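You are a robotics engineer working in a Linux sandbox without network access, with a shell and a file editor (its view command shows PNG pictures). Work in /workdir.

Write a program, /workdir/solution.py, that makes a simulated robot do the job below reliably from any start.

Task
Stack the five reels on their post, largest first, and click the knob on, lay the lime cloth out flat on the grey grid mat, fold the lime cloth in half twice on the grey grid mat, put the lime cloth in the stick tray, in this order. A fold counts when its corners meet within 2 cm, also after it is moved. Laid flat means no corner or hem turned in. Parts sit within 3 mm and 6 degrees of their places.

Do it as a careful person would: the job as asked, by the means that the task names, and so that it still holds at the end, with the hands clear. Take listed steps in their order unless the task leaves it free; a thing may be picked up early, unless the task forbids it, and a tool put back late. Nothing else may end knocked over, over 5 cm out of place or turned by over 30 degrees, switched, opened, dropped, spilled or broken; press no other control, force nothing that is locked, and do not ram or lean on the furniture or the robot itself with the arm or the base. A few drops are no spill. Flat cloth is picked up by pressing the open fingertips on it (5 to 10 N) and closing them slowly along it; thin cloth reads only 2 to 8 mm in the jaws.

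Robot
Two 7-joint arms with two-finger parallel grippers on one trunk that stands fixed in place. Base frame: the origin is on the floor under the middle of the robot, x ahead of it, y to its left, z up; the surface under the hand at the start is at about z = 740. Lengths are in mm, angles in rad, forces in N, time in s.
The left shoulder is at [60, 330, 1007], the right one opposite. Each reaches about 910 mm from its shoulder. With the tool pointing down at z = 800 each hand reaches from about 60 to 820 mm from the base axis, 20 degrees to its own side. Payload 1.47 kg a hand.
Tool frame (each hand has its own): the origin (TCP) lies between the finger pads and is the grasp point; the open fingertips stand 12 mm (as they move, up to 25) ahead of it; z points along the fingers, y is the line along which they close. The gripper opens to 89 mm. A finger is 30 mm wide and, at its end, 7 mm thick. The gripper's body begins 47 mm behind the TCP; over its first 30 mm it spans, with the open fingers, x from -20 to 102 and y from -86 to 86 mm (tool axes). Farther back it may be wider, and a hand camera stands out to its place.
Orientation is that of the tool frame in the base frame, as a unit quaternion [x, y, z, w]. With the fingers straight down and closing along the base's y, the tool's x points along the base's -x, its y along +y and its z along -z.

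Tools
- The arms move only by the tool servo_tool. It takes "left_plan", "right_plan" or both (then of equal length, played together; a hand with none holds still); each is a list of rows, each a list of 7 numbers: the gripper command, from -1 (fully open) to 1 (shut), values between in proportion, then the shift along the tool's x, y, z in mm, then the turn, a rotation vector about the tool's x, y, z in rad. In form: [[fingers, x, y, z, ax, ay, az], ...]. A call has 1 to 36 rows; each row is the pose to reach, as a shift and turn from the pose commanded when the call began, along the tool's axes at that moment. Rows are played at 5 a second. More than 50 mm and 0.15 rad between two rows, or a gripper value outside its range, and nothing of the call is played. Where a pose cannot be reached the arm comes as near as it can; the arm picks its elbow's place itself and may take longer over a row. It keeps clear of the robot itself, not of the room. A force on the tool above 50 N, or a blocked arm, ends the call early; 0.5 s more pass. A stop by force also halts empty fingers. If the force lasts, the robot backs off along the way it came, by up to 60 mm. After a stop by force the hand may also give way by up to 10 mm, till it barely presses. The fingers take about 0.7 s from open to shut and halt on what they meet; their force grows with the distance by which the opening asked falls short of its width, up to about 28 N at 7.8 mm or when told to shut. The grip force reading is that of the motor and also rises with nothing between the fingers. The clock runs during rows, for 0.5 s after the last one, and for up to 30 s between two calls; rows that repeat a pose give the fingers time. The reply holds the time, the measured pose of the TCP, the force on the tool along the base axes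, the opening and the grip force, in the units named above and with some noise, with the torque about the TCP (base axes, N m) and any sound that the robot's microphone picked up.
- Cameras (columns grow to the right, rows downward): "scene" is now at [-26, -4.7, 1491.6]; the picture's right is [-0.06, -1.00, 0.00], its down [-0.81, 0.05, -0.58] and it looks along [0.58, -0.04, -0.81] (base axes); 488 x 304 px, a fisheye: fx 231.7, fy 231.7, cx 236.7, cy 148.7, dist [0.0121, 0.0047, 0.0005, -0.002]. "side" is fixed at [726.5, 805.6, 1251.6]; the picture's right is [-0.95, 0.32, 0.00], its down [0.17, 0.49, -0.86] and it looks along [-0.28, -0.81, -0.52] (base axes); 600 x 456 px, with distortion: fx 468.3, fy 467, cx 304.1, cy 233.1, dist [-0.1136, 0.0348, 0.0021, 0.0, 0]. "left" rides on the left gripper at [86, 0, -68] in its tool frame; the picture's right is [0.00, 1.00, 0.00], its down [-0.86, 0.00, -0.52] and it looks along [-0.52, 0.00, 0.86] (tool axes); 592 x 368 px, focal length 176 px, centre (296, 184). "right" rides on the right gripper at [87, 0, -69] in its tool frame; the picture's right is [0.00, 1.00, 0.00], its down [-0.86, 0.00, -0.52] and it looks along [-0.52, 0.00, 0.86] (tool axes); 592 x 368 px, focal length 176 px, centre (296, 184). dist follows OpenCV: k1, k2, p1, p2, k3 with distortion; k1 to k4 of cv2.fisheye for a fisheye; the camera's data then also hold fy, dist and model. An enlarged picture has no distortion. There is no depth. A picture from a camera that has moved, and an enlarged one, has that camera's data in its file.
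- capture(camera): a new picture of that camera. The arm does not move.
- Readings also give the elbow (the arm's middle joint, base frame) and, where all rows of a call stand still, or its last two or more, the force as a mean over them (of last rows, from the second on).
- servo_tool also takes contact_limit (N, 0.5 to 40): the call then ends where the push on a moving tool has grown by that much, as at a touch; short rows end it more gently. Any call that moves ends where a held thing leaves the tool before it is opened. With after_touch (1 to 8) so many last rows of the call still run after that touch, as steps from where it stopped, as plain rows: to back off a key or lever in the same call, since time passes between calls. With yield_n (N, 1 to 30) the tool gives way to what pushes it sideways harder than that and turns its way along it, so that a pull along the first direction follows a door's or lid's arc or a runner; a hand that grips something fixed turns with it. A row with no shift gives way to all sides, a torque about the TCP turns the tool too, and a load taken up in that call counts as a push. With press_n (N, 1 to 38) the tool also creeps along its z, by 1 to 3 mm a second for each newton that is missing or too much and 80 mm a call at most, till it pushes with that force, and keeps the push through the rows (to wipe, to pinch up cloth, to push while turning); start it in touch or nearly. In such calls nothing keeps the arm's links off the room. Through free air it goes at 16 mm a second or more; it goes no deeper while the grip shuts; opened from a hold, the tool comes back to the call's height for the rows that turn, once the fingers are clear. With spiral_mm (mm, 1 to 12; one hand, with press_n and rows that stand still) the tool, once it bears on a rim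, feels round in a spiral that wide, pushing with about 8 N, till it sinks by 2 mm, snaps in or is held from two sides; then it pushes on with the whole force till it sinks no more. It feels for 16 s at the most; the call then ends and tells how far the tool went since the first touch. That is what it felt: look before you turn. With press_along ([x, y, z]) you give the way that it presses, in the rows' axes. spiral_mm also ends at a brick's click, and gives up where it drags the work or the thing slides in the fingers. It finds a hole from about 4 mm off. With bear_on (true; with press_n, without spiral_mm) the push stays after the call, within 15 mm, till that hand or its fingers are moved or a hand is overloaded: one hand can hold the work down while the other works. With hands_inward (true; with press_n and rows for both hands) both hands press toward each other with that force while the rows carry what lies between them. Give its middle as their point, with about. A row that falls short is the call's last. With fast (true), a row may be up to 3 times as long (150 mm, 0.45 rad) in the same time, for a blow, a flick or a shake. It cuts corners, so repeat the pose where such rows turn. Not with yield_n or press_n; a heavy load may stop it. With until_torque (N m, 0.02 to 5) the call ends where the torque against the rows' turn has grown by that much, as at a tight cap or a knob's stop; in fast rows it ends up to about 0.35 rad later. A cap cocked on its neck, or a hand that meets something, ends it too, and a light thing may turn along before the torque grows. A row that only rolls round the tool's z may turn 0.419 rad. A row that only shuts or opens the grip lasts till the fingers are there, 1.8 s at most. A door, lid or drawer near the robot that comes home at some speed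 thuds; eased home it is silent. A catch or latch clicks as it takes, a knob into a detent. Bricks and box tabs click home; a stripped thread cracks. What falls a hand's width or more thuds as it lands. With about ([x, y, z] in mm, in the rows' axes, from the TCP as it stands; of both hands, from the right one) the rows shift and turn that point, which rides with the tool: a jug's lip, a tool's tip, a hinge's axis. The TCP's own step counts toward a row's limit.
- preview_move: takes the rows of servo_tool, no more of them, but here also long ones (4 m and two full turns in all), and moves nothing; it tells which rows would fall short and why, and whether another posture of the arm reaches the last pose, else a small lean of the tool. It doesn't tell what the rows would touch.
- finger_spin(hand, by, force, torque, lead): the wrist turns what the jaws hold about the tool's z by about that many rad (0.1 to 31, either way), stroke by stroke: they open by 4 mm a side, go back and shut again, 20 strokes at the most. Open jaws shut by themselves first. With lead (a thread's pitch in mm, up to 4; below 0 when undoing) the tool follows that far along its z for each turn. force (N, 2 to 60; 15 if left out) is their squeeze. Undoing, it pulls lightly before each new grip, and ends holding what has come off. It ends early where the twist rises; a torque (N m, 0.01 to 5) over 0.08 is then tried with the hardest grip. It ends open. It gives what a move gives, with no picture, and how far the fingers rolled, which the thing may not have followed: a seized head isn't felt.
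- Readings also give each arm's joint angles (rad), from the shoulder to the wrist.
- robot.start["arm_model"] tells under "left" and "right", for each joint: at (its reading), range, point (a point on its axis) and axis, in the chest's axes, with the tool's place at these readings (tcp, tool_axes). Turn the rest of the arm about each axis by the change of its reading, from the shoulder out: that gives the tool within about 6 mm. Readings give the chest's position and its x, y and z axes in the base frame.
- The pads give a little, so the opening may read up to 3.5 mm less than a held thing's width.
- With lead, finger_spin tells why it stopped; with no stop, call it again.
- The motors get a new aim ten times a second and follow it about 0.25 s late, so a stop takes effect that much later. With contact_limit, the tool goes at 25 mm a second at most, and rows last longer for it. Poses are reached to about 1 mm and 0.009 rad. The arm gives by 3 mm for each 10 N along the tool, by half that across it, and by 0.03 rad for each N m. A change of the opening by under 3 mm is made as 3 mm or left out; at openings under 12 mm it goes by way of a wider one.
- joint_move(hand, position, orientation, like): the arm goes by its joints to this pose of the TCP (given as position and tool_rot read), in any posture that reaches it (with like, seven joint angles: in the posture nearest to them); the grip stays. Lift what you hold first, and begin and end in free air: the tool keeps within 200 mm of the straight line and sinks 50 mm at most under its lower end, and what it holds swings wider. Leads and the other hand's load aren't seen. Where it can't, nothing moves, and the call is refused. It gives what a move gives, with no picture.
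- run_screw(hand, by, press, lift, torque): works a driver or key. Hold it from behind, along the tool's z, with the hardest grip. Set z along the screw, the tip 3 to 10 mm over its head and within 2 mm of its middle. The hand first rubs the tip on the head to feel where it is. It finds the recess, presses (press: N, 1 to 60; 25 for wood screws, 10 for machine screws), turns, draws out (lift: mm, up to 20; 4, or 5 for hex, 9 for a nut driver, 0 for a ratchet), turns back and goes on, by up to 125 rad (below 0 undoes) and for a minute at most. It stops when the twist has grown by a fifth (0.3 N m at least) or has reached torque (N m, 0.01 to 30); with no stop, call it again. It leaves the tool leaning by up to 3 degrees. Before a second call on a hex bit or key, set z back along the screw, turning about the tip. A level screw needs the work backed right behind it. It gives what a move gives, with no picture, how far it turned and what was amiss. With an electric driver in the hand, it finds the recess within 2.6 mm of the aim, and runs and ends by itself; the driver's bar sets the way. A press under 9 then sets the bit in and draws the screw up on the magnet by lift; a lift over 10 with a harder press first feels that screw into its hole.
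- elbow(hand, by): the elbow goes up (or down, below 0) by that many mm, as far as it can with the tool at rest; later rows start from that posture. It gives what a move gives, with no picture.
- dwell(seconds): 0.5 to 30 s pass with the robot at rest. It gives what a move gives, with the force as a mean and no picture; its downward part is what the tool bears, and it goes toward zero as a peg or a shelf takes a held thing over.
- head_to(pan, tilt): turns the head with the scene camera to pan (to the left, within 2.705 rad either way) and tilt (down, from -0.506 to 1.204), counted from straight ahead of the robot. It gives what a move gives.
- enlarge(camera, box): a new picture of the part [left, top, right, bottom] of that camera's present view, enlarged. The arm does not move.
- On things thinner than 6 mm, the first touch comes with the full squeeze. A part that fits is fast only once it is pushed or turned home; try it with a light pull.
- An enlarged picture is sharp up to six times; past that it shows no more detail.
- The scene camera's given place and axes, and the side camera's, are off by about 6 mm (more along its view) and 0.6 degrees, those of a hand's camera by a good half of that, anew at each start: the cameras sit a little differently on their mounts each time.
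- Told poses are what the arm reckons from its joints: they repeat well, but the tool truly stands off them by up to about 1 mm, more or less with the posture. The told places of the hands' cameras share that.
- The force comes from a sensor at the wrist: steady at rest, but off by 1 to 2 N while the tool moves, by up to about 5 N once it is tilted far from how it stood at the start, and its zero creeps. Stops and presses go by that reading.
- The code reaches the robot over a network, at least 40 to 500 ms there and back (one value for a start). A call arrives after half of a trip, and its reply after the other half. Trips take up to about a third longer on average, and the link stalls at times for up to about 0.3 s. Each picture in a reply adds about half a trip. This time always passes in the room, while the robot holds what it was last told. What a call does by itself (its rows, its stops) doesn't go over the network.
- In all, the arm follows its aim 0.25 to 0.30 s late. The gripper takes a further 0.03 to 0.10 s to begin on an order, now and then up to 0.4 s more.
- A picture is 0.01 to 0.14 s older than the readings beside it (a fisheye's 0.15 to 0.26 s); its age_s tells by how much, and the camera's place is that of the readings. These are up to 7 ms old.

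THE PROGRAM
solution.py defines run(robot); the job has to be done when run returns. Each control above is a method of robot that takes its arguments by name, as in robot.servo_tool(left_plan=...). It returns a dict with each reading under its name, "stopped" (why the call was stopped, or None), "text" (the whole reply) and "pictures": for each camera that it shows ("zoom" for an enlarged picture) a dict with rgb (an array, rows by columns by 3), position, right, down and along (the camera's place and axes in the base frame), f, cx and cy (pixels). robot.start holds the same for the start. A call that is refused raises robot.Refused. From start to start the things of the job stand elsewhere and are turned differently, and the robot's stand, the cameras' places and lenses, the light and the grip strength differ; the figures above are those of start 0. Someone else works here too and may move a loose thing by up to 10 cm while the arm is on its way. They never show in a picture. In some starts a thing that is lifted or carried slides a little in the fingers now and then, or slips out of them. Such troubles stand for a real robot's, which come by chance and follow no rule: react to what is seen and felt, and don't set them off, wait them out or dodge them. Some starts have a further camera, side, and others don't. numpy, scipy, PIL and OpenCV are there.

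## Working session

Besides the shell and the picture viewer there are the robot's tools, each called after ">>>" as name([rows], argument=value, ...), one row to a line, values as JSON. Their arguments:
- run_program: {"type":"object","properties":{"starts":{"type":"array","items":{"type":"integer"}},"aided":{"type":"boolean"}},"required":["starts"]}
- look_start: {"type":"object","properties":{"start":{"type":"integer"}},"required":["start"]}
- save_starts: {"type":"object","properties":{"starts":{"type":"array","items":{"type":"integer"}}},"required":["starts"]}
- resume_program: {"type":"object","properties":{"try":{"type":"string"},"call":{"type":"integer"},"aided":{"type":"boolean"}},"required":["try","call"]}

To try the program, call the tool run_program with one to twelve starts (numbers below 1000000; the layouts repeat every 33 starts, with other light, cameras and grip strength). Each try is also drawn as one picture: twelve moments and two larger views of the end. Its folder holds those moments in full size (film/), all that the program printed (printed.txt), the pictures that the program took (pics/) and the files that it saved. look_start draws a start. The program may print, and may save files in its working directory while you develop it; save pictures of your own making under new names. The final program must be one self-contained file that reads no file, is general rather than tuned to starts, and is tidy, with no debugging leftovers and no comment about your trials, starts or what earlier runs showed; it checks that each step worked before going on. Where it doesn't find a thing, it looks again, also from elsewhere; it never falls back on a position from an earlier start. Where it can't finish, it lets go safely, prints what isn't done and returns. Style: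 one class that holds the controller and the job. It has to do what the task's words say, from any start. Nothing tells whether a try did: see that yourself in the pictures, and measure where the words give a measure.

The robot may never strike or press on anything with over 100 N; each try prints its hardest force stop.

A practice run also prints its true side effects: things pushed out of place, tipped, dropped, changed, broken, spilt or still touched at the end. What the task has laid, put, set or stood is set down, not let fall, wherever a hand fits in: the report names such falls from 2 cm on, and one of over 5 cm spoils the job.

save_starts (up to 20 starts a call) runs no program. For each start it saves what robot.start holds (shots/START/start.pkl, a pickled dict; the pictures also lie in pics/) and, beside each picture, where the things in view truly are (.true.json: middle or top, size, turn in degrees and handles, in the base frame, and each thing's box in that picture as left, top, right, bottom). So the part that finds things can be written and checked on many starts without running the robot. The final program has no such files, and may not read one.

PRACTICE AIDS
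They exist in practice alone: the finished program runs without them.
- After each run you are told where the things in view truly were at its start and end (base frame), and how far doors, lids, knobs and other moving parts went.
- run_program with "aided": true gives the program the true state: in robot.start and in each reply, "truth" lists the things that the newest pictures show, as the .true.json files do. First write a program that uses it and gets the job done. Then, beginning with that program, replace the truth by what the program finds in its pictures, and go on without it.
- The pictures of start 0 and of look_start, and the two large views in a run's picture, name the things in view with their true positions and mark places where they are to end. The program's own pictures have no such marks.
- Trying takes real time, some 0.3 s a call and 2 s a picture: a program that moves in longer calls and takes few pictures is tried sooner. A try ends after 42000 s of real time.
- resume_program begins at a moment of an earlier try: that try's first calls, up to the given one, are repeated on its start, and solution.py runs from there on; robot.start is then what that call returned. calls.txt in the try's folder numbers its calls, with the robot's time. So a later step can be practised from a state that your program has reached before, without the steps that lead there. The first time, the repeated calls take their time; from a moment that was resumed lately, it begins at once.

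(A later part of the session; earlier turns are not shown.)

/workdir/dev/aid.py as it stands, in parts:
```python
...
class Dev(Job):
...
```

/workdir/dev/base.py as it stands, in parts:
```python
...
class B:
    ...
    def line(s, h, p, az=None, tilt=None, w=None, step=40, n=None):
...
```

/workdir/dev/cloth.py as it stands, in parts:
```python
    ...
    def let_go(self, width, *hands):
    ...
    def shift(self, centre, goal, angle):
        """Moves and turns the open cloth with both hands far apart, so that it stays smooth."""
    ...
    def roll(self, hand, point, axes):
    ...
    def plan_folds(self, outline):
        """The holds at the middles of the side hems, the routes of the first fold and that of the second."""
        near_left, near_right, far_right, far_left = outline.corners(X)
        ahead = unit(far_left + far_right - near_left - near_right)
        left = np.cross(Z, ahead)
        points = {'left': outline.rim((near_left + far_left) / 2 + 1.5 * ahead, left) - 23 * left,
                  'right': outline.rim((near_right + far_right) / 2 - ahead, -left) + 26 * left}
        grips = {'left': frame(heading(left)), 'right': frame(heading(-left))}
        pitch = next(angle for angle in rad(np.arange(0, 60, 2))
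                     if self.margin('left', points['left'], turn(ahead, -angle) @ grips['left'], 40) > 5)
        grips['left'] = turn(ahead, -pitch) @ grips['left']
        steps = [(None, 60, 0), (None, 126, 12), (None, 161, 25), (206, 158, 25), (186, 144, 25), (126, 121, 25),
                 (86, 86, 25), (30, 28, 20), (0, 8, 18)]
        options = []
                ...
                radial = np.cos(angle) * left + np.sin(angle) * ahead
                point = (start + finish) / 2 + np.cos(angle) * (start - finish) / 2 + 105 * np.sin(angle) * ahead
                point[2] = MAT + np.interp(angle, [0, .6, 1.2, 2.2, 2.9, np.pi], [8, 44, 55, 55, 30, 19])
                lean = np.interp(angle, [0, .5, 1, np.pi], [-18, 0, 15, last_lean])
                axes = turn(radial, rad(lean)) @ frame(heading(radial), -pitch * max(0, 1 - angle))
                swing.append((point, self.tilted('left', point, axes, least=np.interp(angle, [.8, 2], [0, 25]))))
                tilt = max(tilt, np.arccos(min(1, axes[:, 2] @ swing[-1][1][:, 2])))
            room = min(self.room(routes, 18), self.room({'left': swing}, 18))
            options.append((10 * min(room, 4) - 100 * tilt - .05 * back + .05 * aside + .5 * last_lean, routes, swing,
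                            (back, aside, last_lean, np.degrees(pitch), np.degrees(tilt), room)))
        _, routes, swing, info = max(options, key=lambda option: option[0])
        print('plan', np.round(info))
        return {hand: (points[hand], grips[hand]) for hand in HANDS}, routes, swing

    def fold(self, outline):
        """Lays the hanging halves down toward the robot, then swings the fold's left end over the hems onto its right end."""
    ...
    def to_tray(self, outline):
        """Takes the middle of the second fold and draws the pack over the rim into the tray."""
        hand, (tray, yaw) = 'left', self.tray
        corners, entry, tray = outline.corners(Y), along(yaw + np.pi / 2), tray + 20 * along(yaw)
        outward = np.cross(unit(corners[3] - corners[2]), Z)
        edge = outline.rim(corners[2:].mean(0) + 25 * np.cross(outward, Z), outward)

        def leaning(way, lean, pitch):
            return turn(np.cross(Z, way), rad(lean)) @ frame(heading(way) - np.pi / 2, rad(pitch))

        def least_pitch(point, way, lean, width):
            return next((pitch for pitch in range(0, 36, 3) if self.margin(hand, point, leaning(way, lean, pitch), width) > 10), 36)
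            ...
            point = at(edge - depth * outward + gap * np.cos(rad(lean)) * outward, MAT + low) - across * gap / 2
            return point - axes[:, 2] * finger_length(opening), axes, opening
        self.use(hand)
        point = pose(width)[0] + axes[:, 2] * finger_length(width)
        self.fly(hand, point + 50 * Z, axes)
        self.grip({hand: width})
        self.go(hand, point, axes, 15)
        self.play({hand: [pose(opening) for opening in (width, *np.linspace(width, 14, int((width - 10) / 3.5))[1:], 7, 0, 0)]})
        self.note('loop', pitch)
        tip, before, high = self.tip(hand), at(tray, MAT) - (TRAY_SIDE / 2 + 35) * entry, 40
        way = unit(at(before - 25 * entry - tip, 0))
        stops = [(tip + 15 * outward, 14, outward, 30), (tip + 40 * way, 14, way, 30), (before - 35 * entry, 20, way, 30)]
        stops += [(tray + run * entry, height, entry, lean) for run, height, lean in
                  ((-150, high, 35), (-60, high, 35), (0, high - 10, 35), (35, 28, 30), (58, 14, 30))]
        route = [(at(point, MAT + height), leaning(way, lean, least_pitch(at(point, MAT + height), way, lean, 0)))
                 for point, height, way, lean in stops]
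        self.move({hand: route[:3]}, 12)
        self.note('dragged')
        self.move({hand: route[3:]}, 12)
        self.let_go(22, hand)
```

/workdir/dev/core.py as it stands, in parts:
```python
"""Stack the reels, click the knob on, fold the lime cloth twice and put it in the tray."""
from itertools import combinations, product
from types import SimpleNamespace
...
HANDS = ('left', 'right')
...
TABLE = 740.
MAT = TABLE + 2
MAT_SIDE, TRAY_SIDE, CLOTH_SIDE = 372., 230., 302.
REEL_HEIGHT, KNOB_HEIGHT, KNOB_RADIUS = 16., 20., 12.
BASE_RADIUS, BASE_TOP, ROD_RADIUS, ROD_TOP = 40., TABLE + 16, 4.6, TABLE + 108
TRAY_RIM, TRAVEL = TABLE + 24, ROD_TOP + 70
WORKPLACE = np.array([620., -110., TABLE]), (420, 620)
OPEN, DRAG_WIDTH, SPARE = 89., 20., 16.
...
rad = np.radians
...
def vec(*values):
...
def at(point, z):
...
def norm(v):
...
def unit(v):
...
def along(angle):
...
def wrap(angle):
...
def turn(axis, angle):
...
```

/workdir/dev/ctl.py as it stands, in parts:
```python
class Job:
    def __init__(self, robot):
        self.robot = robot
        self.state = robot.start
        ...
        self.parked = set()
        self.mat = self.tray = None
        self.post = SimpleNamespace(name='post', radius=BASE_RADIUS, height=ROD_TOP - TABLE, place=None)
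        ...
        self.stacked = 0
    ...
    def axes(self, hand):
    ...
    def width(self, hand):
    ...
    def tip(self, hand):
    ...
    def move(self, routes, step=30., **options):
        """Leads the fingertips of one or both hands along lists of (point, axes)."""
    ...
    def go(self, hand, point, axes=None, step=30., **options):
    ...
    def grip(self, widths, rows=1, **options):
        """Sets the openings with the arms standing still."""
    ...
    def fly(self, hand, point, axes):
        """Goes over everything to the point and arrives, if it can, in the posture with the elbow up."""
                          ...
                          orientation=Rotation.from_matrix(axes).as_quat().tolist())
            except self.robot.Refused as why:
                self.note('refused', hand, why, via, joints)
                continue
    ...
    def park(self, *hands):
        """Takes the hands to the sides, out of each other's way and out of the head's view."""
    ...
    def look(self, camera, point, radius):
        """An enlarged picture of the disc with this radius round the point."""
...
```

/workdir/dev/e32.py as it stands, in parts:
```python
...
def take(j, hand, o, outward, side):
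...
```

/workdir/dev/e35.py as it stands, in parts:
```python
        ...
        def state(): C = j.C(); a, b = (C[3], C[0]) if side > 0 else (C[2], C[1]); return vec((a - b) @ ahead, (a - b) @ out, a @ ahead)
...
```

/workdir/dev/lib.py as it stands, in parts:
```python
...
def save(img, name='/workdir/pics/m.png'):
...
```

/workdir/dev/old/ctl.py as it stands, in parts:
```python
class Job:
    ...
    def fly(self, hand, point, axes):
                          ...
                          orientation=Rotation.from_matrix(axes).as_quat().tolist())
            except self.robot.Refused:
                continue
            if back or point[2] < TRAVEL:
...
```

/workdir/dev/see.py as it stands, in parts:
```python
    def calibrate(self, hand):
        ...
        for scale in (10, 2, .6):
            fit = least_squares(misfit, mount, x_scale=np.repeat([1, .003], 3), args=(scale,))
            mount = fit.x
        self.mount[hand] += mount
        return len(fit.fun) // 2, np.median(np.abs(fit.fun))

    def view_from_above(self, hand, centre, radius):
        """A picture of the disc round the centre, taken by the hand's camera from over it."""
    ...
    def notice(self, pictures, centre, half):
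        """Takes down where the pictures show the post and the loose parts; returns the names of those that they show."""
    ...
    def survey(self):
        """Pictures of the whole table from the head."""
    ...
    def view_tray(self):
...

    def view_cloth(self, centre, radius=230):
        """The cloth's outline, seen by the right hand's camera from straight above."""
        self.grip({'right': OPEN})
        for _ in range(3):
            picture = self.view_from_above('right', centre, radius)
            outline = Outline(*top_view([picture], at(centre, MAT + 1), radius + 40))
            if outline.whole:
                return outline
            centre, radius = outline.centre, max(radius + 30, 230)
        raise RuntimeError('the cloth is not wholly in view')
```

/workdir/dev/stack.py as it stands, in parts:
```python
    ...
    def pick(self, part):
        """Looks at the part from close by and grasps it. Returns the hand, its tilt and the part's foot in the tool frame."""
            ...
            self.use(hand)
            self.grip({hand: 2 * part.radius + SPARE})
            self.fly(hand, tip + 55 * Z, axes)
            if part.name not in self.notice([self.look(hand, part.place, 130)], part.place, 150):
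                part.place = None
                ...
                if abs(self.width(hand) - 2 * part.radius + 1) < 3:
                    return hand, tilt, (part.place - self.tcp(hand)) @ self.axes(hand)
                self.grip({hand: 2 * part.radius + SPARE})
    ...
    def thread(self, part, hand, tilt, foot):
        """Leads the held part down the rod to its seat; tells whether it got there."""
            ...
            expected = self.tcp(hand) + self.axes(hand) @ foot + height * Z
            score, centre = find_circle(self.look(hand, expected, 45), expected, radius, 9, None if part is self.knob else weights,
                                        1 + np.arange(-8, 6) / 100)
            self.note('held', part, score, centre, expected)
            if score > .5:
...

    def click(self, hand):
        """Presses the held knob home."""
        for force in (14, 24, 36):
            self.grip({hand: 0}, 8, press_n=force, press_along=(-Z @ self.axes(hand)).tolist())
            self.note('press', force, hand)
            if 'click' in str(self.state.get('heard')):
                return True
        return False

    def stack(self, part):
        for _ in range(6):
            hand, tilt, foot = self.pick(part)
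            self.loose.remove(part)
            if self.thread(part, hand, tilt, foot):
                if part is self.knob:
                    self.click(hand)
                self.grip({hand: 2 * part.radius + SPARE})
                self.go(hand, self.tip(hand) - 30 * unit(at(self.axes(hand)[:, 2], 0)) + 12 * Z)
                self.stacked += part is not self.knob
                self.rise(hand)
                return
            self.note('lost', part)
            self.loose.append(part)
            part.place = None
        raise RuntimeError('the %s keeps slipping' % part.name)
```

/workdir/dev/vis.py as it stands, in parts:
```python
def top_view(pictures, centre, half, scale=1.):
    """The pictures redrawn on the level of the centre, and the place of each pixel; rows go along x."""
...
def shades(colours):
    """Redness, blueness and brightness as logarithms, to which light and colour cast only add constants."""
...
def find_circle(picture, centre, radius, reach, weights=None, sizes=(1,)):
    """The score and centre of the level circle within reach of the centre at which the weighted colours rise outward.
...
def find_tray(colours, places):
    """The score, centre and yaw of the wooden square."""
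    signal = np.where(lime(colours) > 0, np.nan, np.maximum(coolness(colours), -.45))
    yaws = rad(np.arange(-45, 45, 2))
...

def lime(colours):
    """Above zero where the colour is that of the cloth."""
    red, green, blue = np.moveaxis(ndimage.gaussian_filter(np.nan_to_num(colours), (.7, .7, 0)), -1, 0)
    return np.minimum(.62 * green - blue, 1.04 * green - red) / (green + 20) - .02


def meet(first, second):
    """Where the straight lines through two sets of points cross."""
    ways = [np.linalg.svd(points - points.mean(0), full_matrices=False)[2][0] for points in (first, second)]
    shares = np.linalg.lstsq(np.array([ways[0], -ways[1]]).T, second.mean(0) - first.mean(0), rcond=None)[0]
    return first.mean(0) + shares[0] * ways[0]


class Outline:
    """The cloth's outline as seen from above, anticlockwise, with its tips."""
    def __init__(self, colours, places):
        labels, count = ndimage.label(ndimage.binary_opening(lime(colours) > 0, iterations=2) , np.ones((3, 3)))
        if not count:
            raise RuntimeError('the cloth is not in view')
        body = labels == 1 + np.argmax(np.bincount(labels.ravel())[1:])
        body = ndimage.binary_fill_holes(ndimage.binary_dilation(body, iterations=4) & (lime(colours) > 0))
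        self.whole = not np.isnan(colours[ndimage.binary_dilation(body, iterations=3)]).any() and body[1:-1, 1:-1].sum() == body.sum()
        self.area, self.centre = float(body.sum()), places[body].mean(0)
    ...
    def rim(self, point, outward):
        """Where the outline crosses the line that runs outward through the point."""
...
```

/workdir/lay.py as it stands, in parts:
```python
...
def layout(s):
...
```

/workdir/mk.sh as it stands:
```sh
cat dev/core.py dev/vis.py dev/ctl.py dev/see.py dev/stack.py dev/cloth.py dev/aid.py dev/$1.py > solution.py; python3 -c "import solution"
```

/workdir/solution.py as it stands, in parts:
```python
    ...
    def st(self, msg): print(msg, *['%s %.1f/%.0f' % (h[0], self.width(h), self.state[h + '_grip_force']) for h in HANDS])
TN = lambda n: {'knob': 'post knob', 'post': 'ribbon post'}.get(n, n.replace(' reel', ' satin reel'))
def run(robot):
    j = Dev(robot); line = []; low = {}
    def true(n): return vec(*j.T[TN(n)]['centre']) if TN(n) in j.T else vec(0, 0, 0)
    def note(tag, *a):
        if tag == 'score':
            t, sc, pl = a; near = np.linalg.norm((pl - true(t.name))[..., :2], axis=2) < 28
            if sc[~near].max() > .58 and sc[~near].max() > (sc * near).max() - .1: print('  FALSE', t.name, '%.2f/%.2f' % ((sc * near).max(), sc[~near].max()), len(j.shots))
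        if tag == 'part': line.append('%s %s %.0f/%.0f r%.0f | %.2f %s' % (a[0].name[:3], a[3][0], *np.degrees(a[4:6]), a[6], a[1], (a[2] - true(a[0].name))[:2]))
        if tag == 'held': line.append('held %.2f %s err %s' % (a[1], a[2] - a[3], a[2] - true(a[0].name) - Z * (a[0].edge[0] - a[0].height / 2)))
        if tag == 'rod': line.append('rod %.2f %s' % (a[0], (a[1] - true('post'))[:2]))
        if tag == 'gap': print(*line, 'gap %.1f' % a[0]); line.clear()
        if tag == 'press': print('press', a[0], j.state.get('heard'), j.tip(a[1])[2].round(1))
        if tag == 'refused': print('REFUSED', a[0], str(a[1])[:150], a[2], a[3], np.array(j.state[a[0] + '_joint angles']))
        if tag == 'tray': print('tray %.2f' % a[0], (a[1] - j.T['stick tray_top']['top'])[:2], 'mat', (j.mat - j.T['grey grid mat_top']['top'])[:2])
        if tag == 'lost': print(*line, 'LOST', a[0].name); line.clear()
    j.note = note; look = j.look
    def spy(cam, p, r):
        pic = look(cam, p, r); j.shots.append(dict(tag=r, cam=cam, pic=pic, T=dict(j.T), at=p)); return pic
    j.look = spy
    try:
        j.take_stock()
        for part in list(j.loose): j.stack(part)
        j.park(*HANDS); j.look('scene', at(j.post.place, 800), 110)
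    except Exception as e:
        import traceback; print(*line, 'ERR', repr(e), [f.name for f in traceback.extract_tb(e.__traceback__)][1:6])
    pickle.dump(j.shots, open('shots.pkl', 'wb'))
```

```bash
cd /workdir; cat > /tmp/k.py <<'E'
exec(open('/workdir/dev/lib.py').read())
ims=[]
for f in sorted(glob.glob('runs/061_*/shots.pkl')):
    S=pickle.load(open(f,'rb')); n=0
    for s in S:
        if s['tag']==45 and 'post knob' in s['T'] and norm(s['at']-s['T']['post knob']['centre'])<15:
            n+=1
            if n>4: break
            ims.append(cv2.resize(s['pic']['rgb'],(300,300))[:, :]); print(f[5:16],s['T']['post knob']['tilt'],s['T']['post knob']['centre'])
while len(ims)%5: ims.append(ims[0]*0)
save(np.vstack([np.hstack(ims[i:i+5]) for i in range(0,len(ims),5)]))
S=pickle.load(open('runs/061_start28/shots.pkl','rb'))
c,p=top_view([s['pic'] for s in S[:6]],at(WORKPLACE[0],TRAY_RIM),WORKPLACE[1]); print(find_tray(c,p)); save(c[::-1,::-1],'pics/m2.png')
E
python3 /tmp/k.py
```

```text
061_start14 0 [638.0, -350.0, 750.0]
061_start14 0 [353.0, -118.0, 878.0]
061_start14 0 [354.0, -119.0, 872.0]
061_start20 0 [352.0, -408.0, 750.0]
061_start20 0 [354.0, 117.0, 878.0]
061_start22 0 [720.0, -520.0, 750.0]
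061_start22 1 [338.0, -322.0, 877.0]
061_start28 0 [696.0, -520.0, 750.0]
061_start28 90 [812.0, -576.0, 751.0]
061_start28 94 [338.0, -283.0, 881.0]
061_start28 94 [336.0, -287.0, 881.0]
061_start31 0 [442.0, -432.0, 750.0]
061_start31 0 [477.0, 110.0, 878.0]
(np.float32(0.27417868), array([530., 473., 764.]), np.float64(0.05235987755982989))
```

View /workdir/pics/m.png

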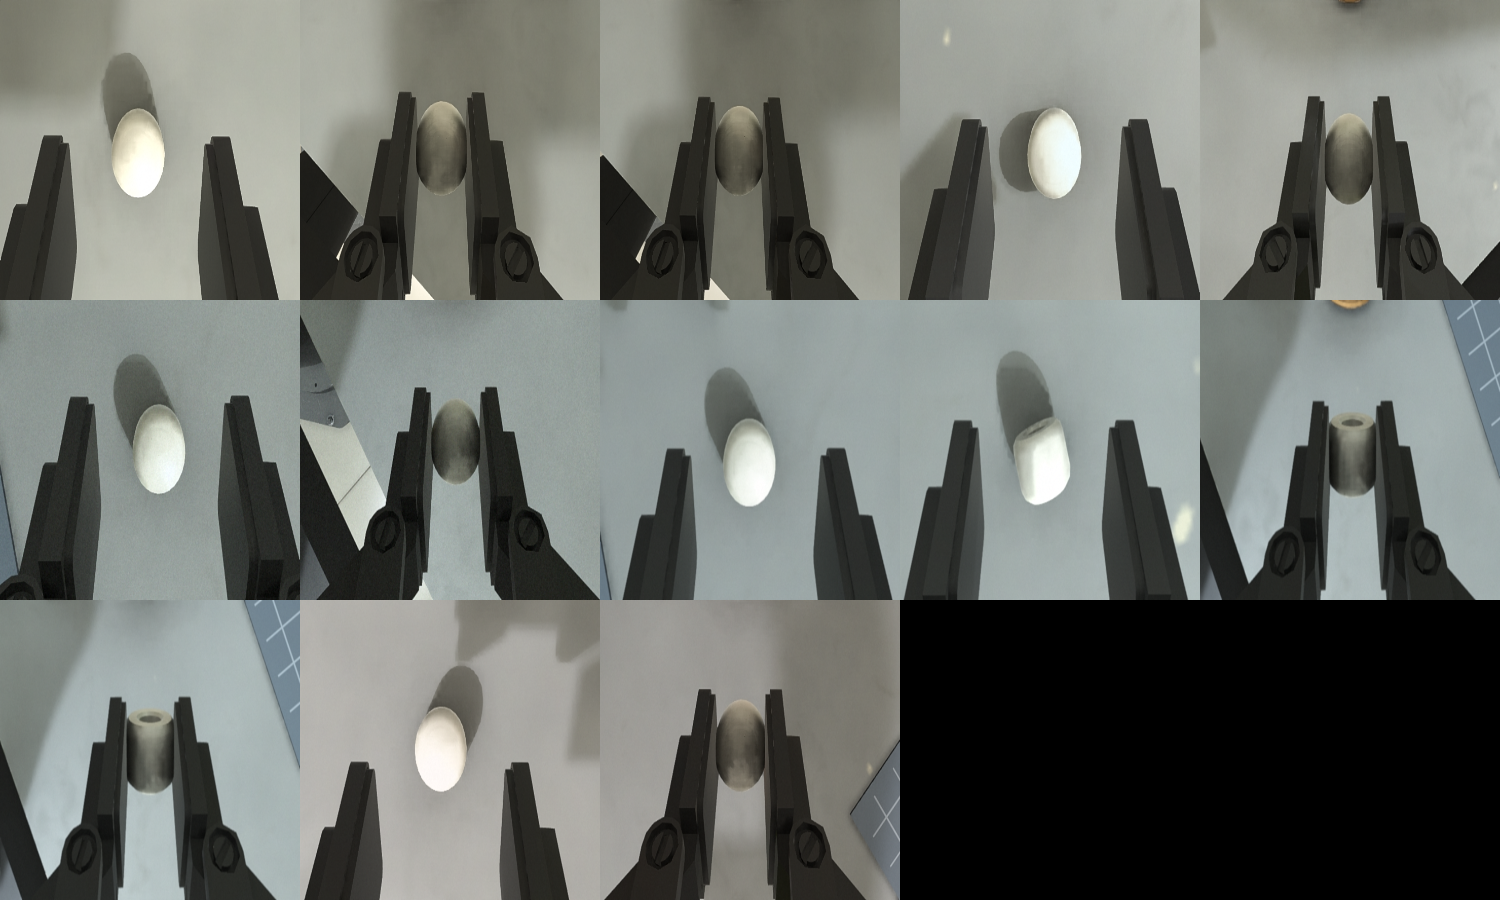

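View /workdir/pics/m2.png

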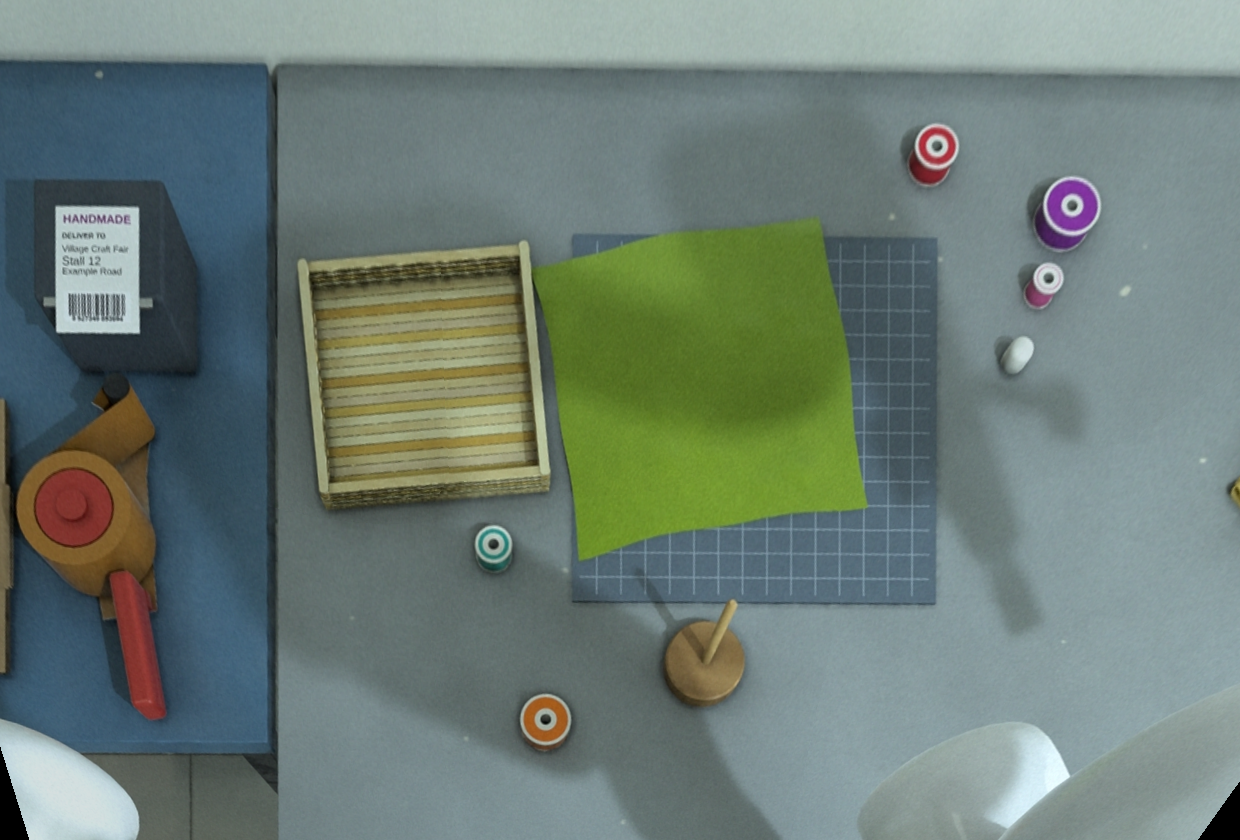

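```bash
cd /workdir && cat > /tmp/h.py <<'E'
exec(open('/workdir/dev/lib.py').read())
from lay import layout
def hue(c): return shades(ndimage.gaussian_filter(np.nan_to_num(c),(.7,.7,0)))[...,:2].reshape(-1,2)
rows=[]
for s in range(40):
    st=pickle.load(open(f'shots/{s}/start.pkl','rb')); T=layout(s%33)
    for cam in ('scene','left','right'):
        p=st['pictures'][cam]; p=dict(p,position=np.array(p['position']),axes=np.array([p['right'],p['down'],p['along']]).T)
        c=hue(top_view([p],at(T['lime cloth']['centre'],745),50,.3)[0]); t=T['stick tray_top']['top']
        tr=top_view([p],vec(*t),70,.5)[0]; h=hue(tr)
        rows.append((*np.median(c,0),*np.percentile(h[:,0],[3,50]),*np.percentile(h[:,1],[3,50]),(lime(tr)>0).mean()))
r=np.array(rows); np.set_printoptions(precision=2)
for k,cam in enumerate(('scene','left','right')):
    print(cam); print(np.percentile(r[k::3],[0,10,50,90,100],axis=0))
E
python3 /tmp/h.py
```

```text
scene
[[-0.28 -1.25 -0.12  0.01 -0.65 -0.45  0.  ]
 [-0.19 -1.17 -0.04  0.06 -0.56 -0.43  0.  ]
 [-0.15 -1.08  0.03  0.11 -0.53 -0.37  0.  ]
 [-0.12 -1.01  0.1   0.14 -0.46 -0.31  0.  ]
 [-0.06 -0.94  0.14  0.18 -0.43 -0.15  0.  ]]
left
[[-0.2  -1.14  0.01  0.04 -0.69 -0.43  0.  ]
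 [-0.16 -1.06  0.02  0.08 -0.66 -0.4   0.  ]
 [-0.12 -0.93  0.06  0.11 -0.6  -0.36  0.  ]
 [-0.09 -0.8   0.1   0.14 -0.54 -0.32  0.  ]
 [-0.07 -0.78  0.12  0.15 -0.48 -0.29  0.  ]]
right
[[-0.19 -1.4   0.    0.   -0.7  -0.43  0.  ]
 [-0.18 -1.27  0.    0.06 -0.66 -0.4   0.  ]
 [-0.13 -1.1   0.04  0.1  -0.59 -0.36  0.  ]
 [-0.1  -0.92  0.09  0.14 -0.5  -0.33  0.  ]
 [-0.08 -0.44  0.11  0.16 -0.41  0.    0.  ]]
```

```bash
cd /workdir && python3 - <<'E'
s=open('dev/vis.py').read()
old=s[s.index("def lime("):s.index("def meet(")]
new='''def lime(colours):
    """The pixels of the cloth: those near its own hue in this light, and the paler ones along their edge."""
    colours = ndimage.gaussian_filter(np.nan_to_num(colours), (.7, .7, 0))
    red, green, blue = np.moveaxis(colours, -1, 0)
    greenish, hues = np.minimum(.6 * green - blue, 1.02 * green - red) > .4, shades(colours)[..., :2]
    sure = greenish & (hues @ [1, .4] < -.35)
    if sure.any():
        sure = greenish & (hues < np.median(hues[sure], 0) + [.1, .35]).all(2)
    return ndimage.binary_dilation(ndimage.binary_opening(sure, iterations=2), iterations=4) & greenish


'''
s=s.replace(old,new)
s=s.replace("np.where(lime(colours) > 0, np.nan,","np.where(lime(colours), np.nan,")
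s=s.replace('''        labels, count = ndimage.label(ndimage.binary_opening(lime(colours) > 0, iterations=2) , np.ones((3, 3)))
''','''        labels, count = ndimage.label(lime(colours), np.ones((3, 3)))
''')
s=s.replace('''        body = labels == 1 + np.argmax(np.bincount(labels.ravel())[1:])
        body = ndimage.binary_fill_holes(ndimage.binary_dilation(body, iterations=4) & (lime(colours) > 0))
''','''        body = ndimage.binary_fill_holes(labels == 1 + np.argmax(np.bincount(labels.ravel())[1:]))
''')
open('dev/vis.py','w').write(s)
E
cat > /tmp/t.py <<'E'
exec(open('/workdir/dev/lib.py').read())
ims=[]
for f in sorted(glob.glob('runs/058_*/shots.pkl')+glob.glob('runs/06[01]_*/shots.pkl')):
    S=pickle.load(open(f,'rb')); sv=[s for s in S if s['tag'] in ('survey',260)][:6]; T=sv[-1]['T']
    c,p=top_view([s['pic'] for s in sv],at(WORKPLACE[0],TRAY_RIM),WORKPLACE[1]); sc,pl,y=find_tray(c,p)
    o=[Outline(*top_view([s['pic']],at(s['T']['lime cloth']['centre'],MAT+1),270)) for s in S if s['tag'] in ('look','pack')]
    print(f[5:16],'%.2f'%sc,(pl-T['stick tray_top']['top'])[:2],[int(x.area) for x in o])
    m=lime(c); c[m]=(255,0,255); ims.append(c[::-4,::-4])
while len(ims)%4: ims.append(ims[0]*0)
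save(np.vstack([np.hstack(ims[i:i+4]) for i in range(0,len(ims),4)]))
E
python3 /tmp/t.py
```

```text
058_start1/ 0.53 [-30.  -2.] [89207, 88832, 23330]
058_start16 0.44 [10. 12.] [89311, 89240, 23364]
058_start2/ 0.47 [13. -5.] [89644, 89225, 23274]
058_start22 0.46 [6. 5.] [89374, 88973, 23010]
058_start23 0.47 [-9. 11.] [89536, 89606, 23124]
058_start30 0.55 [-14.  -1.] [89100, 88671, 22774]
058_start4/ 0.45 [1. 2.] [89529, 89122, 22928]
058_start6/ 0.37 [-8.  4.] [89141, 89037, 23023]
058_start7/ 0.51 [-1.  4.] [89197, 88686, 22867]
060_start14 0.51 [-11. -20.] []
060_start20 0.49 [-6. -2.] []
060_start22 0.46 [6. 5.] []
060_start28 0.43 [ 9. 10.] []
060_start31 0.48 [-26. -14.] []
061_start14 0.51 [-11. -20.] []
061_start20 0.49 [-6. -2.] []
061_start22 0.46 [6. 5.] []
061_start28 0.43 [ 9. 10.] []
061_start31 0.47 [-29. -14.] []
```

View /workdir/pics/m.png

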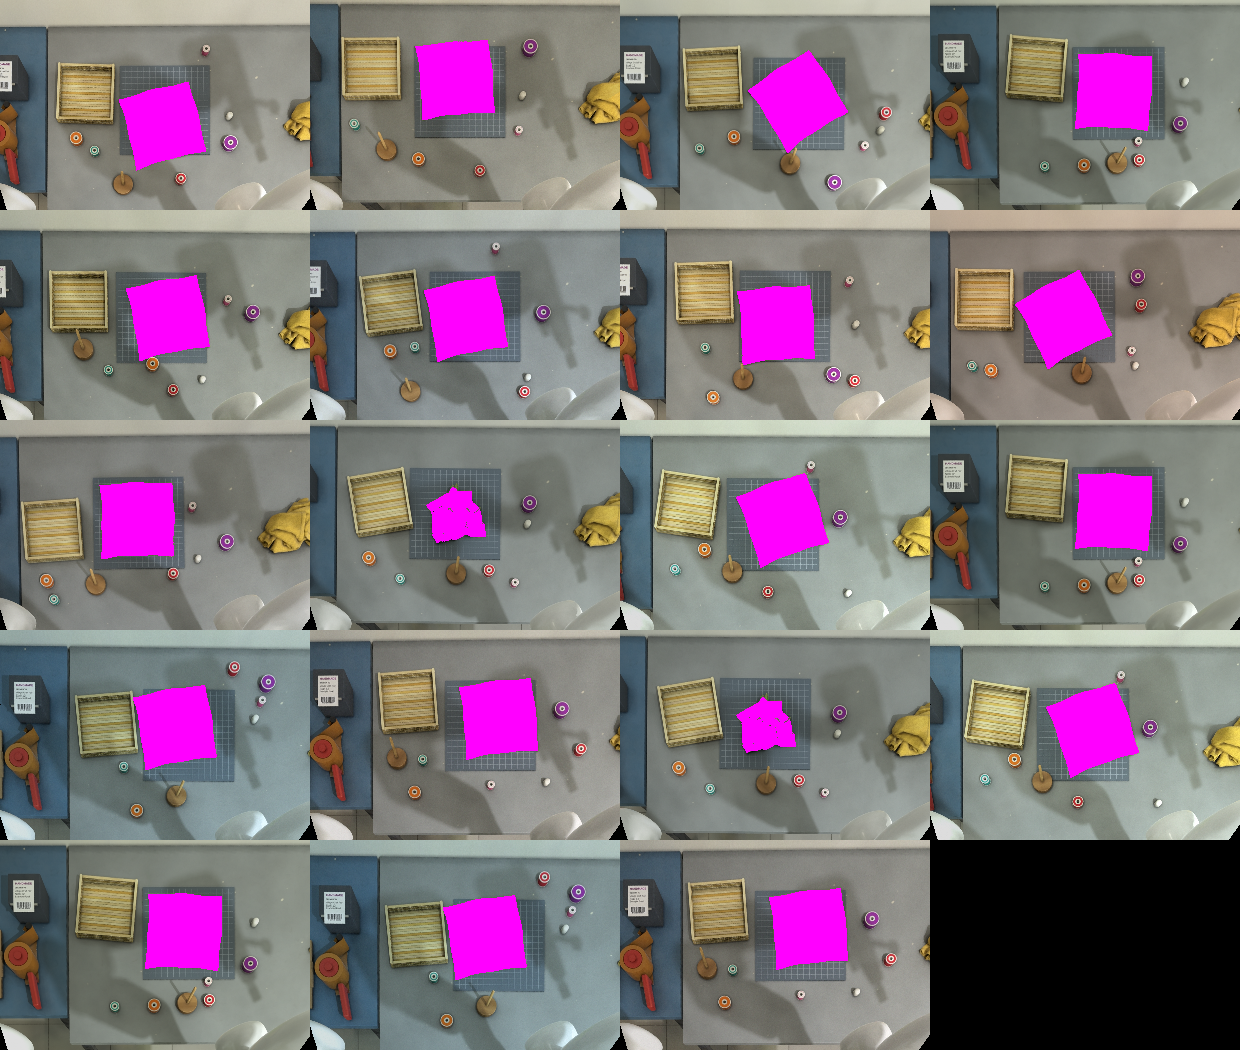

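```bash
cd /workdir && python3 - <<'E'
s=open('dev/vis.py').read()
s=s[:s.index("class Outline")]+'''def outline_of(colours, places):
    """The cloth as seen from above: its area, centre and anticlockwise edge, and whether all of it shows; or None."""
    labels, count = ndimage.label(lime(colours), np.ones((3, 3)))
    if not count:
        return None
    body = ndimage.binary_fill_holes(labels == 1 + np.argmax(np.bincount(labels.ravel())[1:]))
    shown = ndimage.binary_erosion(np.isfinite(colours[..., 0]), iterations=3)
    contour = max(cv2.findContours(np.uint8(body), cv2.RETR_EXTERNAL, cv2.CHAIN_APPROX_NONE)[0], key=len)[:, 0]
    edge = ndimage.gaussian_filter1d(places[contour[:, 1], contour[:, 0]], 1.5, axis=0, mode='wrap')
    if np.cross(edge, np.roll(edge, -1, 0))[:, 2].sum() < 0:
        edge = edge[::-1]
    run = np.r_[0, np.cumsum(np.linalg.norm(np.roll(edge, -1, 0) - edge, axis=1))]
    edge = np.array([np.interp(np.arange(run[-1]), run[:-1], axis, period=run[-1]) for axis in edge.T]).T
    return SimpleNamespace(area=body.sum(), centre=places[body].mean(0), edge=edge, whole=shown[body].all())


def yaw_of(outline):
    """The turn, within 45 degrees, of the smallest rectangle round an outline."""
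    return wrap(4 * rad(cv2.minAreaRect(np.float32(outline.edge[:, :2]))[2])) / 4


def corners_of(outline, ahead):
    """Near left, near right, far right and far left corner for someone who looks that way."""
    left, corners = np.cross(Z, ahead), []
    for outward in (left - ahead, -left - ahead, ahead - left, ahead + left):
        index = np.argmax(outline.edge @ outward)
        place = meet(*(outline.edge.take(index + way * np.arange(8, 34), 0, mode='wrap') for way in (-1, 1)))
        corners.append(at(place if norm(place - outline.edge[index]) < 9 else outline.edge[index], MAT))
    return np.array(corners)


def rim_of(outline, point, outward):
    """Where the outline crosses the line that runs outward through the point."""
    offsets = outline.edge - point
    crossing = (np.abs(offsets @ np.cross(Z, outward)) < 10) & ((outline.edge - outline.centre) @ outward > 0)
    return point + outward * np.median(offsets[crossing] @ outward)


def fills_square(outline, side, slack):
    """Whether the outline is a square with this side, to within the slack."""
    corners = corners_of(outline, along(yaw_of(outline)))
    sides = np.linalg.norm(corners - np.roll(corners, 1, 0), axis=1)
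    return np.abs(sides - side).max() < slack and abs(np.sqrt(outline.area) - side) < .75 * slack

'''
open('dev/vis.py','w').write(s)

s=open('dev/see.py').read()
s=s.replace("        return len(fit.fun) // 2, np.median(np.abs(fit.fun))\n","")
s=s.replace('''            fit = least_squares(misfit, mount, x_scale=np.repeat([1, .003], 3), args=(scale,))
            mount = fit.x
''','''            mount = least_squares(misfit, mount, x_scale=np.repeat([1, .003], 3), args=(scale,)).x
''')
s=s[:s.index("    def view_cloth")]+'''    def view_cloth(self, centre, radius=230):
        """The cloth's outline, seen by the right hand's camera from straight above."""
        self.grip({'right': OPEN})
        for _ in range(4):
            picture = self.view_from_above('right', centre, radius)
            outline = outline_of(*top_view([picture], at(centre, MAT + 1), radius + 40))
            if outline and outline.whole:
                return outline
            outline = outline or outline_of(*top_view(self.survey(), *WORKPLACE))
            if outline:
                centre, radius = outline.centre, max(radius + 30, 230)
        raise RuntimeError('the cloth is not to be seen as a whole')
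'''
open('dev/see.py','w').write(s)

s=open('dev/cloth.py').read()
s=s.replace("outline.corners(X)","corners_of(outline, X)").replace("outline.corners(Y)","corners_of(outline, Y)").replace("outline.rim(","rim_of(outline, ")
s=s.replace('''routes, swing,
                            (back, aside, last_lean, np.degrees(pitch), np.degrees(tilt), room)))
        _, routes, swing, info = max(options, key=lambda option: option[0])
        print('plan', np.round(info))
''','''routes, swing))
        _, routes, swing = max(options, key=lambda option: option[0])
''')
s=s.replace("        self.note('loop', pitch)\n","").replace('''        self.move({hand: route[:3]}, 12)
        self.note('dragged')
        self.move({hand: route[3:]}, 12)
''','''        self.move({hand: route[:3]}, 12)
        self.move({hand: route[3:]}, 12)
''')
open('dev/cloth.py','w').write(s)

s=open('dev/stack.py').read()
s=s.replace('''            score, centre = find_circle(self.look(hand, expected, 45), expected, radius, 9, None if part is self.knob else weights,
                                        1 + np.arange(-8, 6) / 100)
''','''            manner = () if part is self.knob else (weights, 1 + np.arange(-8, 6) / 100)
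            score, centre = find_circle(self.look(hand, expected, 45), expected, radius, 9, *manner)
''')
old=s[s.index("    def click("):]
new='''    def click(self, hand):
        """Presses the held knob, ever harder, until it is heard to snap or the force is the highest it can ask for."""
        for force in (14, 26, 38):
            self.grip({hand: 0}, 8, press_n=force, press_along=(-Z @ self.axes(hand)).tolist())
            self.note('press', force, hand)
            if self.state.get('heard'):
                return

    def on_post(self, hand, part):
        """Whether the hand's camera sees the part on top of the stack."""
        height, radius, weights = part.edge
        seat = at(self.post.place, BASE_TOP + self.stacked * REEL_HEIGHT + height)
        self.note('seated', find_circle(self.look(hand, seat, 45), seat, radius, 9, None if part is self.knob else weights), seat)
        return find_circle(self.look(hand, seat, 45), seat, radius, 9, None if part is self.knob else weights)[0] > .35

    def stack(self, part):
        for _ in range(6):
            hand, tilt, foot = self.pick(part)
            self.loose.remove(part)
            if self.thread(part, hand, tilt, foot):
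                if part is self.knob:
                    self.click(hand)
                self.grip({hand: 2 * part.radius + SPARE})
                self.go(hand, self.tip(hand) - 30 * unit(at(self.axes(hand)[:, 2], 0)) + 12 * Z)
                if self.on_post(hand, part):
                    self.stacked += part is not self.knob
                    return
            self.note('lost', part)
            self.loose.append(part)
            part.place = None
        raise RuntimeError('the %s keeps slipping' % part.name)
'''
s=s.replace(old,new)
open('dev/stack.py','w').write(s)
open('dev/flat.py','w').write('''
    def flatten(self, outline):
        raise RuntimeError('the cloth does not lie flat')
''')
open('dev/main.py','w').write('''
    # ---- the job

    def lay_out(self):
        """Spreads the cloth and squares it to the mat."""
        self.notice(self.survey(), *WORKPLACE)
        goal = self.mat + vec(-15, 18, 0)
        for _ in range(14):
            self.cloth = self.view_cloth(self.cloth.centre if self.cloth else self.mat)
            self.note('cloth', self.cloth)
            if not fills_square(self.cloth, CLOTH_SIDE, 7):
                self.flatten(self.cloth)
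            elif norm(self.cloth.centre - goal) > 12 or abs(yaw_of(self.cloth)) > rad(4):
                self.shift(self.cloth.centre, goal, -yaw_of(self.cloth))
            else:
                return
        raise RuntimeError('the cloth does not come to lie flat')

    def fold_twice(self):
        for _ in range(3):
            self.cloth = self.view_cloth(self.fold(self.cloth), 150)
            self.note('pack', self.cloth)
            if fills_square(self.cloth, CLOTH_SIDE / 2, 22):
                return
            self.lay_out()
        raise RuntimeError('the corners do not meet')

    def put_away(self):
        for _ in range(3):
            self.view_tray()
            self.to_tray(self.cloth)
            tray, yaw = self.tray
            self.cloth = outline_of(*top_view([self.view_from_above('left', tray, 220)], at(tray, MAT + 6), 260))
            self.note('stowed', self.cloth)
            if self.cloth and np.abs((self.cloth.edge - tray) @ turn(Z, yaw))[:, :2].max() < TRAY_SIDE / 2:
                return
            self.cloth = self.view_cloth(self.cloth.centre if self.cloth else self.mat, 150)
        raise RuntimeError('the cloth does not go into the tray')

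    def withdraw(self):
        """Sets down whatever the hands still hold and takes them clear."""
        for hand in HANDS:
            if self.opening[hand] == 0:
                if self.carried:
                    self.fly(hand, self.carried[0] + 40 * Z, self.carried[1])
                self.go(hand, at(self.tip(hand), TABLE), step=5, contact_limit=4)
                self.let_go(min(self.width(hand) + SPARE, OPEN), hand)
        self.park(*HANDS)

    def run(self):
        steps = [('find the things', self.take_stock),
                 *(('put the %s on the post' % part.name, partial(self.stack, part)) for part in self.loose),
                 ('lay the cloth out flat', self.lay_out), ('fold it twice', self.fold_twice), ('put it in the tray', self.put_away)]
        try:
            while steps:
                steps[0][1]()
                del steps[0]
        except Exception as why:
            self.note('error')
            print('Stopped: %s. Not done: %s.' % (why, ', '.join(name for name, _ in steps)))
        try:
            self.withdraw()
        except (RuntimeError, self.robot.Refused) as why:
            print('The hands could not be parked: %s.' % why)


def run(robot):
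    Job(robot).run()
''')
s=open('dev/core.py').read()
s=s.replace("from itertools import","from functools import partial\nfrom itertools import")
open('dev/core.py','w').write(s)
s=open('dev/ctl.py').read()
s=s.replace("self.mat = self.tray = None","self.mat = self.tray = self.cloth = self.carried = None")
open('dev/ctl.py','w').write(s)
s=open('dev/stack.py').read()
s=s.replace('''                    return hand, tilt, (part.place''','''                    self.carried = tip, axes
                    return hand, tilt, (part.place''')
s=s.replace('''                self.grip({hand: 2 * part.radius + SPARE})
                self.go(hand, self.tip(hand) - 30''','''                self.grip({hand: 2 * part.radius + SPARE})
                self.carried = None
                self.go(hand, self.tip(hand) - 30''')
open('dev/stack.py','w').write(s)
open('dev/log.py','w').write('''
TN = lambda n: {'knob': 'post knob', 'post': 'ribbon post'}.get(n, n.replace(' reel', ' satin reel'))
def harness(robot, verbose=False):
    j = Dev(robot); line = []; aided = 'truth' in robot.start
    def true(n): return vec(*j.T[TN(n)]['centre']) if TN(n) in j.T else vec(0, 0, 0)
    def cloth(o):
        t = j.T.get('lime cloth')
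        if not t or not aided: return ''
        C = np.array(t['own_corners']); return 'open %.2f top %d gap %.0f' % (t['lies_open'], t['top_z'], max(norm(p - q) for p in C for q in C))
    def note(tag, *a):
        if tag == 'part': line.append('%s %s%.0f/%.0f r%.0f %.2f' % (a[0].name[:3], a[3][0], *np.degrees(a[4:6]), a[6], a[1]))
        if tag == 'held': line.append('held %.2f %s' % (a[1], a[2] - a[3]))
        if tag == 'rod': line.append('rod %.2f %s' % (a[0], (a[1] - a[2])[:2]))
        if tag == 'gap':
            line.append('gap %.1f' % a[0])
            if a[0] > 5: print(*line); line.clear()
        if tag == 'seated':
            if verbose or a[0][0] < .5 or len(line) > 8: print(*line, 'seat %.2f' % a[0][0], (a[0][1] - a[1])[:2])
            line.clear()
        if tag == 'press': line.append('p%d %s %.1f' % (a[0], j.state.get('heard'), j.tip(a[1])[2]))
        if tag == 'refused': print('REFUSED', a[0], a[2].round())
        if tag == 'tray' and (a[0] < .5 or verbose): print('tray %.2f' % a[0], a[1][:2])
        if tag == 'lost': print(*line, 'LOST', a[0].name); line.clear()
        if tag in ('cloth', 'pack', 'stowed') and a[0]:
            o = a[0]; C = corners_of(o, along(yaw_of(o)))
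            print(tag, '%.0f' % np.sqrt(o.area), np.linalg.norm(C - np.roll(C, 1, 0), axis=1).round().astype(int), 'yaw %.0f' % np.degrees(yaw_of(o)), (o.centre - (j.tray[0] if tag == 'stowed' else j.mat))[:2].round().astype(int), cloth(o))
            j.n += 1; Image.fromarray(j.shots[-1]['pic']['rgb']).save('v%02d_%s.png' % (j.n, tag))
        if tag == 'say': print(*a)
        if tag == 'error':
            import traceback, sys; print(*line, 'ERR', [(f.name, f.lineno) for f in traceback.extract_tb(sys.exc_info()[2])][1:6])
    j.note = note; look = j.look
    def spy(cam, p, r):
        pic = look(cam, p, r); j.shots.append(dict(tag=r, cam=cam, pic=pic, T=dict(j.T), at=p)); return pic
    j.look = spy
    return j
''')
open('dev/e43.py','w').write('''
def run(robot):
    j = harness(robot, True); j.run(); pickle.dump(j.shots, open('shots.pkl', 'wb'))
''')
open('mk.sh','w').write('''cat dev/core.py dev/vis.py dev/ctl.py dev/see.py dev/stack.py dev/cloth.py dev/flat.py dev/main.py dev/aid.py dev/log.py dev/$1.py > solution.py; python3 -c "import solution"
''')
open('final.sh','w').write('''cat dev/core.py dev/vis.py dev/ctl.py dev/see.py dev/stack.py dev/cloth.py dev/flat.py dev/main.py | grep -v 'self\\.note(' | sed 's/Refused as why:  # dev/Refused:/' > solution.py; python3 -c "import solution"
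''')
s=open('dev/ctl.py').read()
s=s.replace("            except self.robot.Refused as why:\n                self.note('refused', hand, why, via, joints)","            except self.robot.Refused:\n                self.note('refused', hand, None, via, joints)")
open('dev/ctl.py','w').write(s)
E
du -sh runs; df -h . | tail -1; sh final.sh && sh mk.sh e43
```

```text
3.2G	runs
/dev/vda        252G  4.8G   77G   6% /
```

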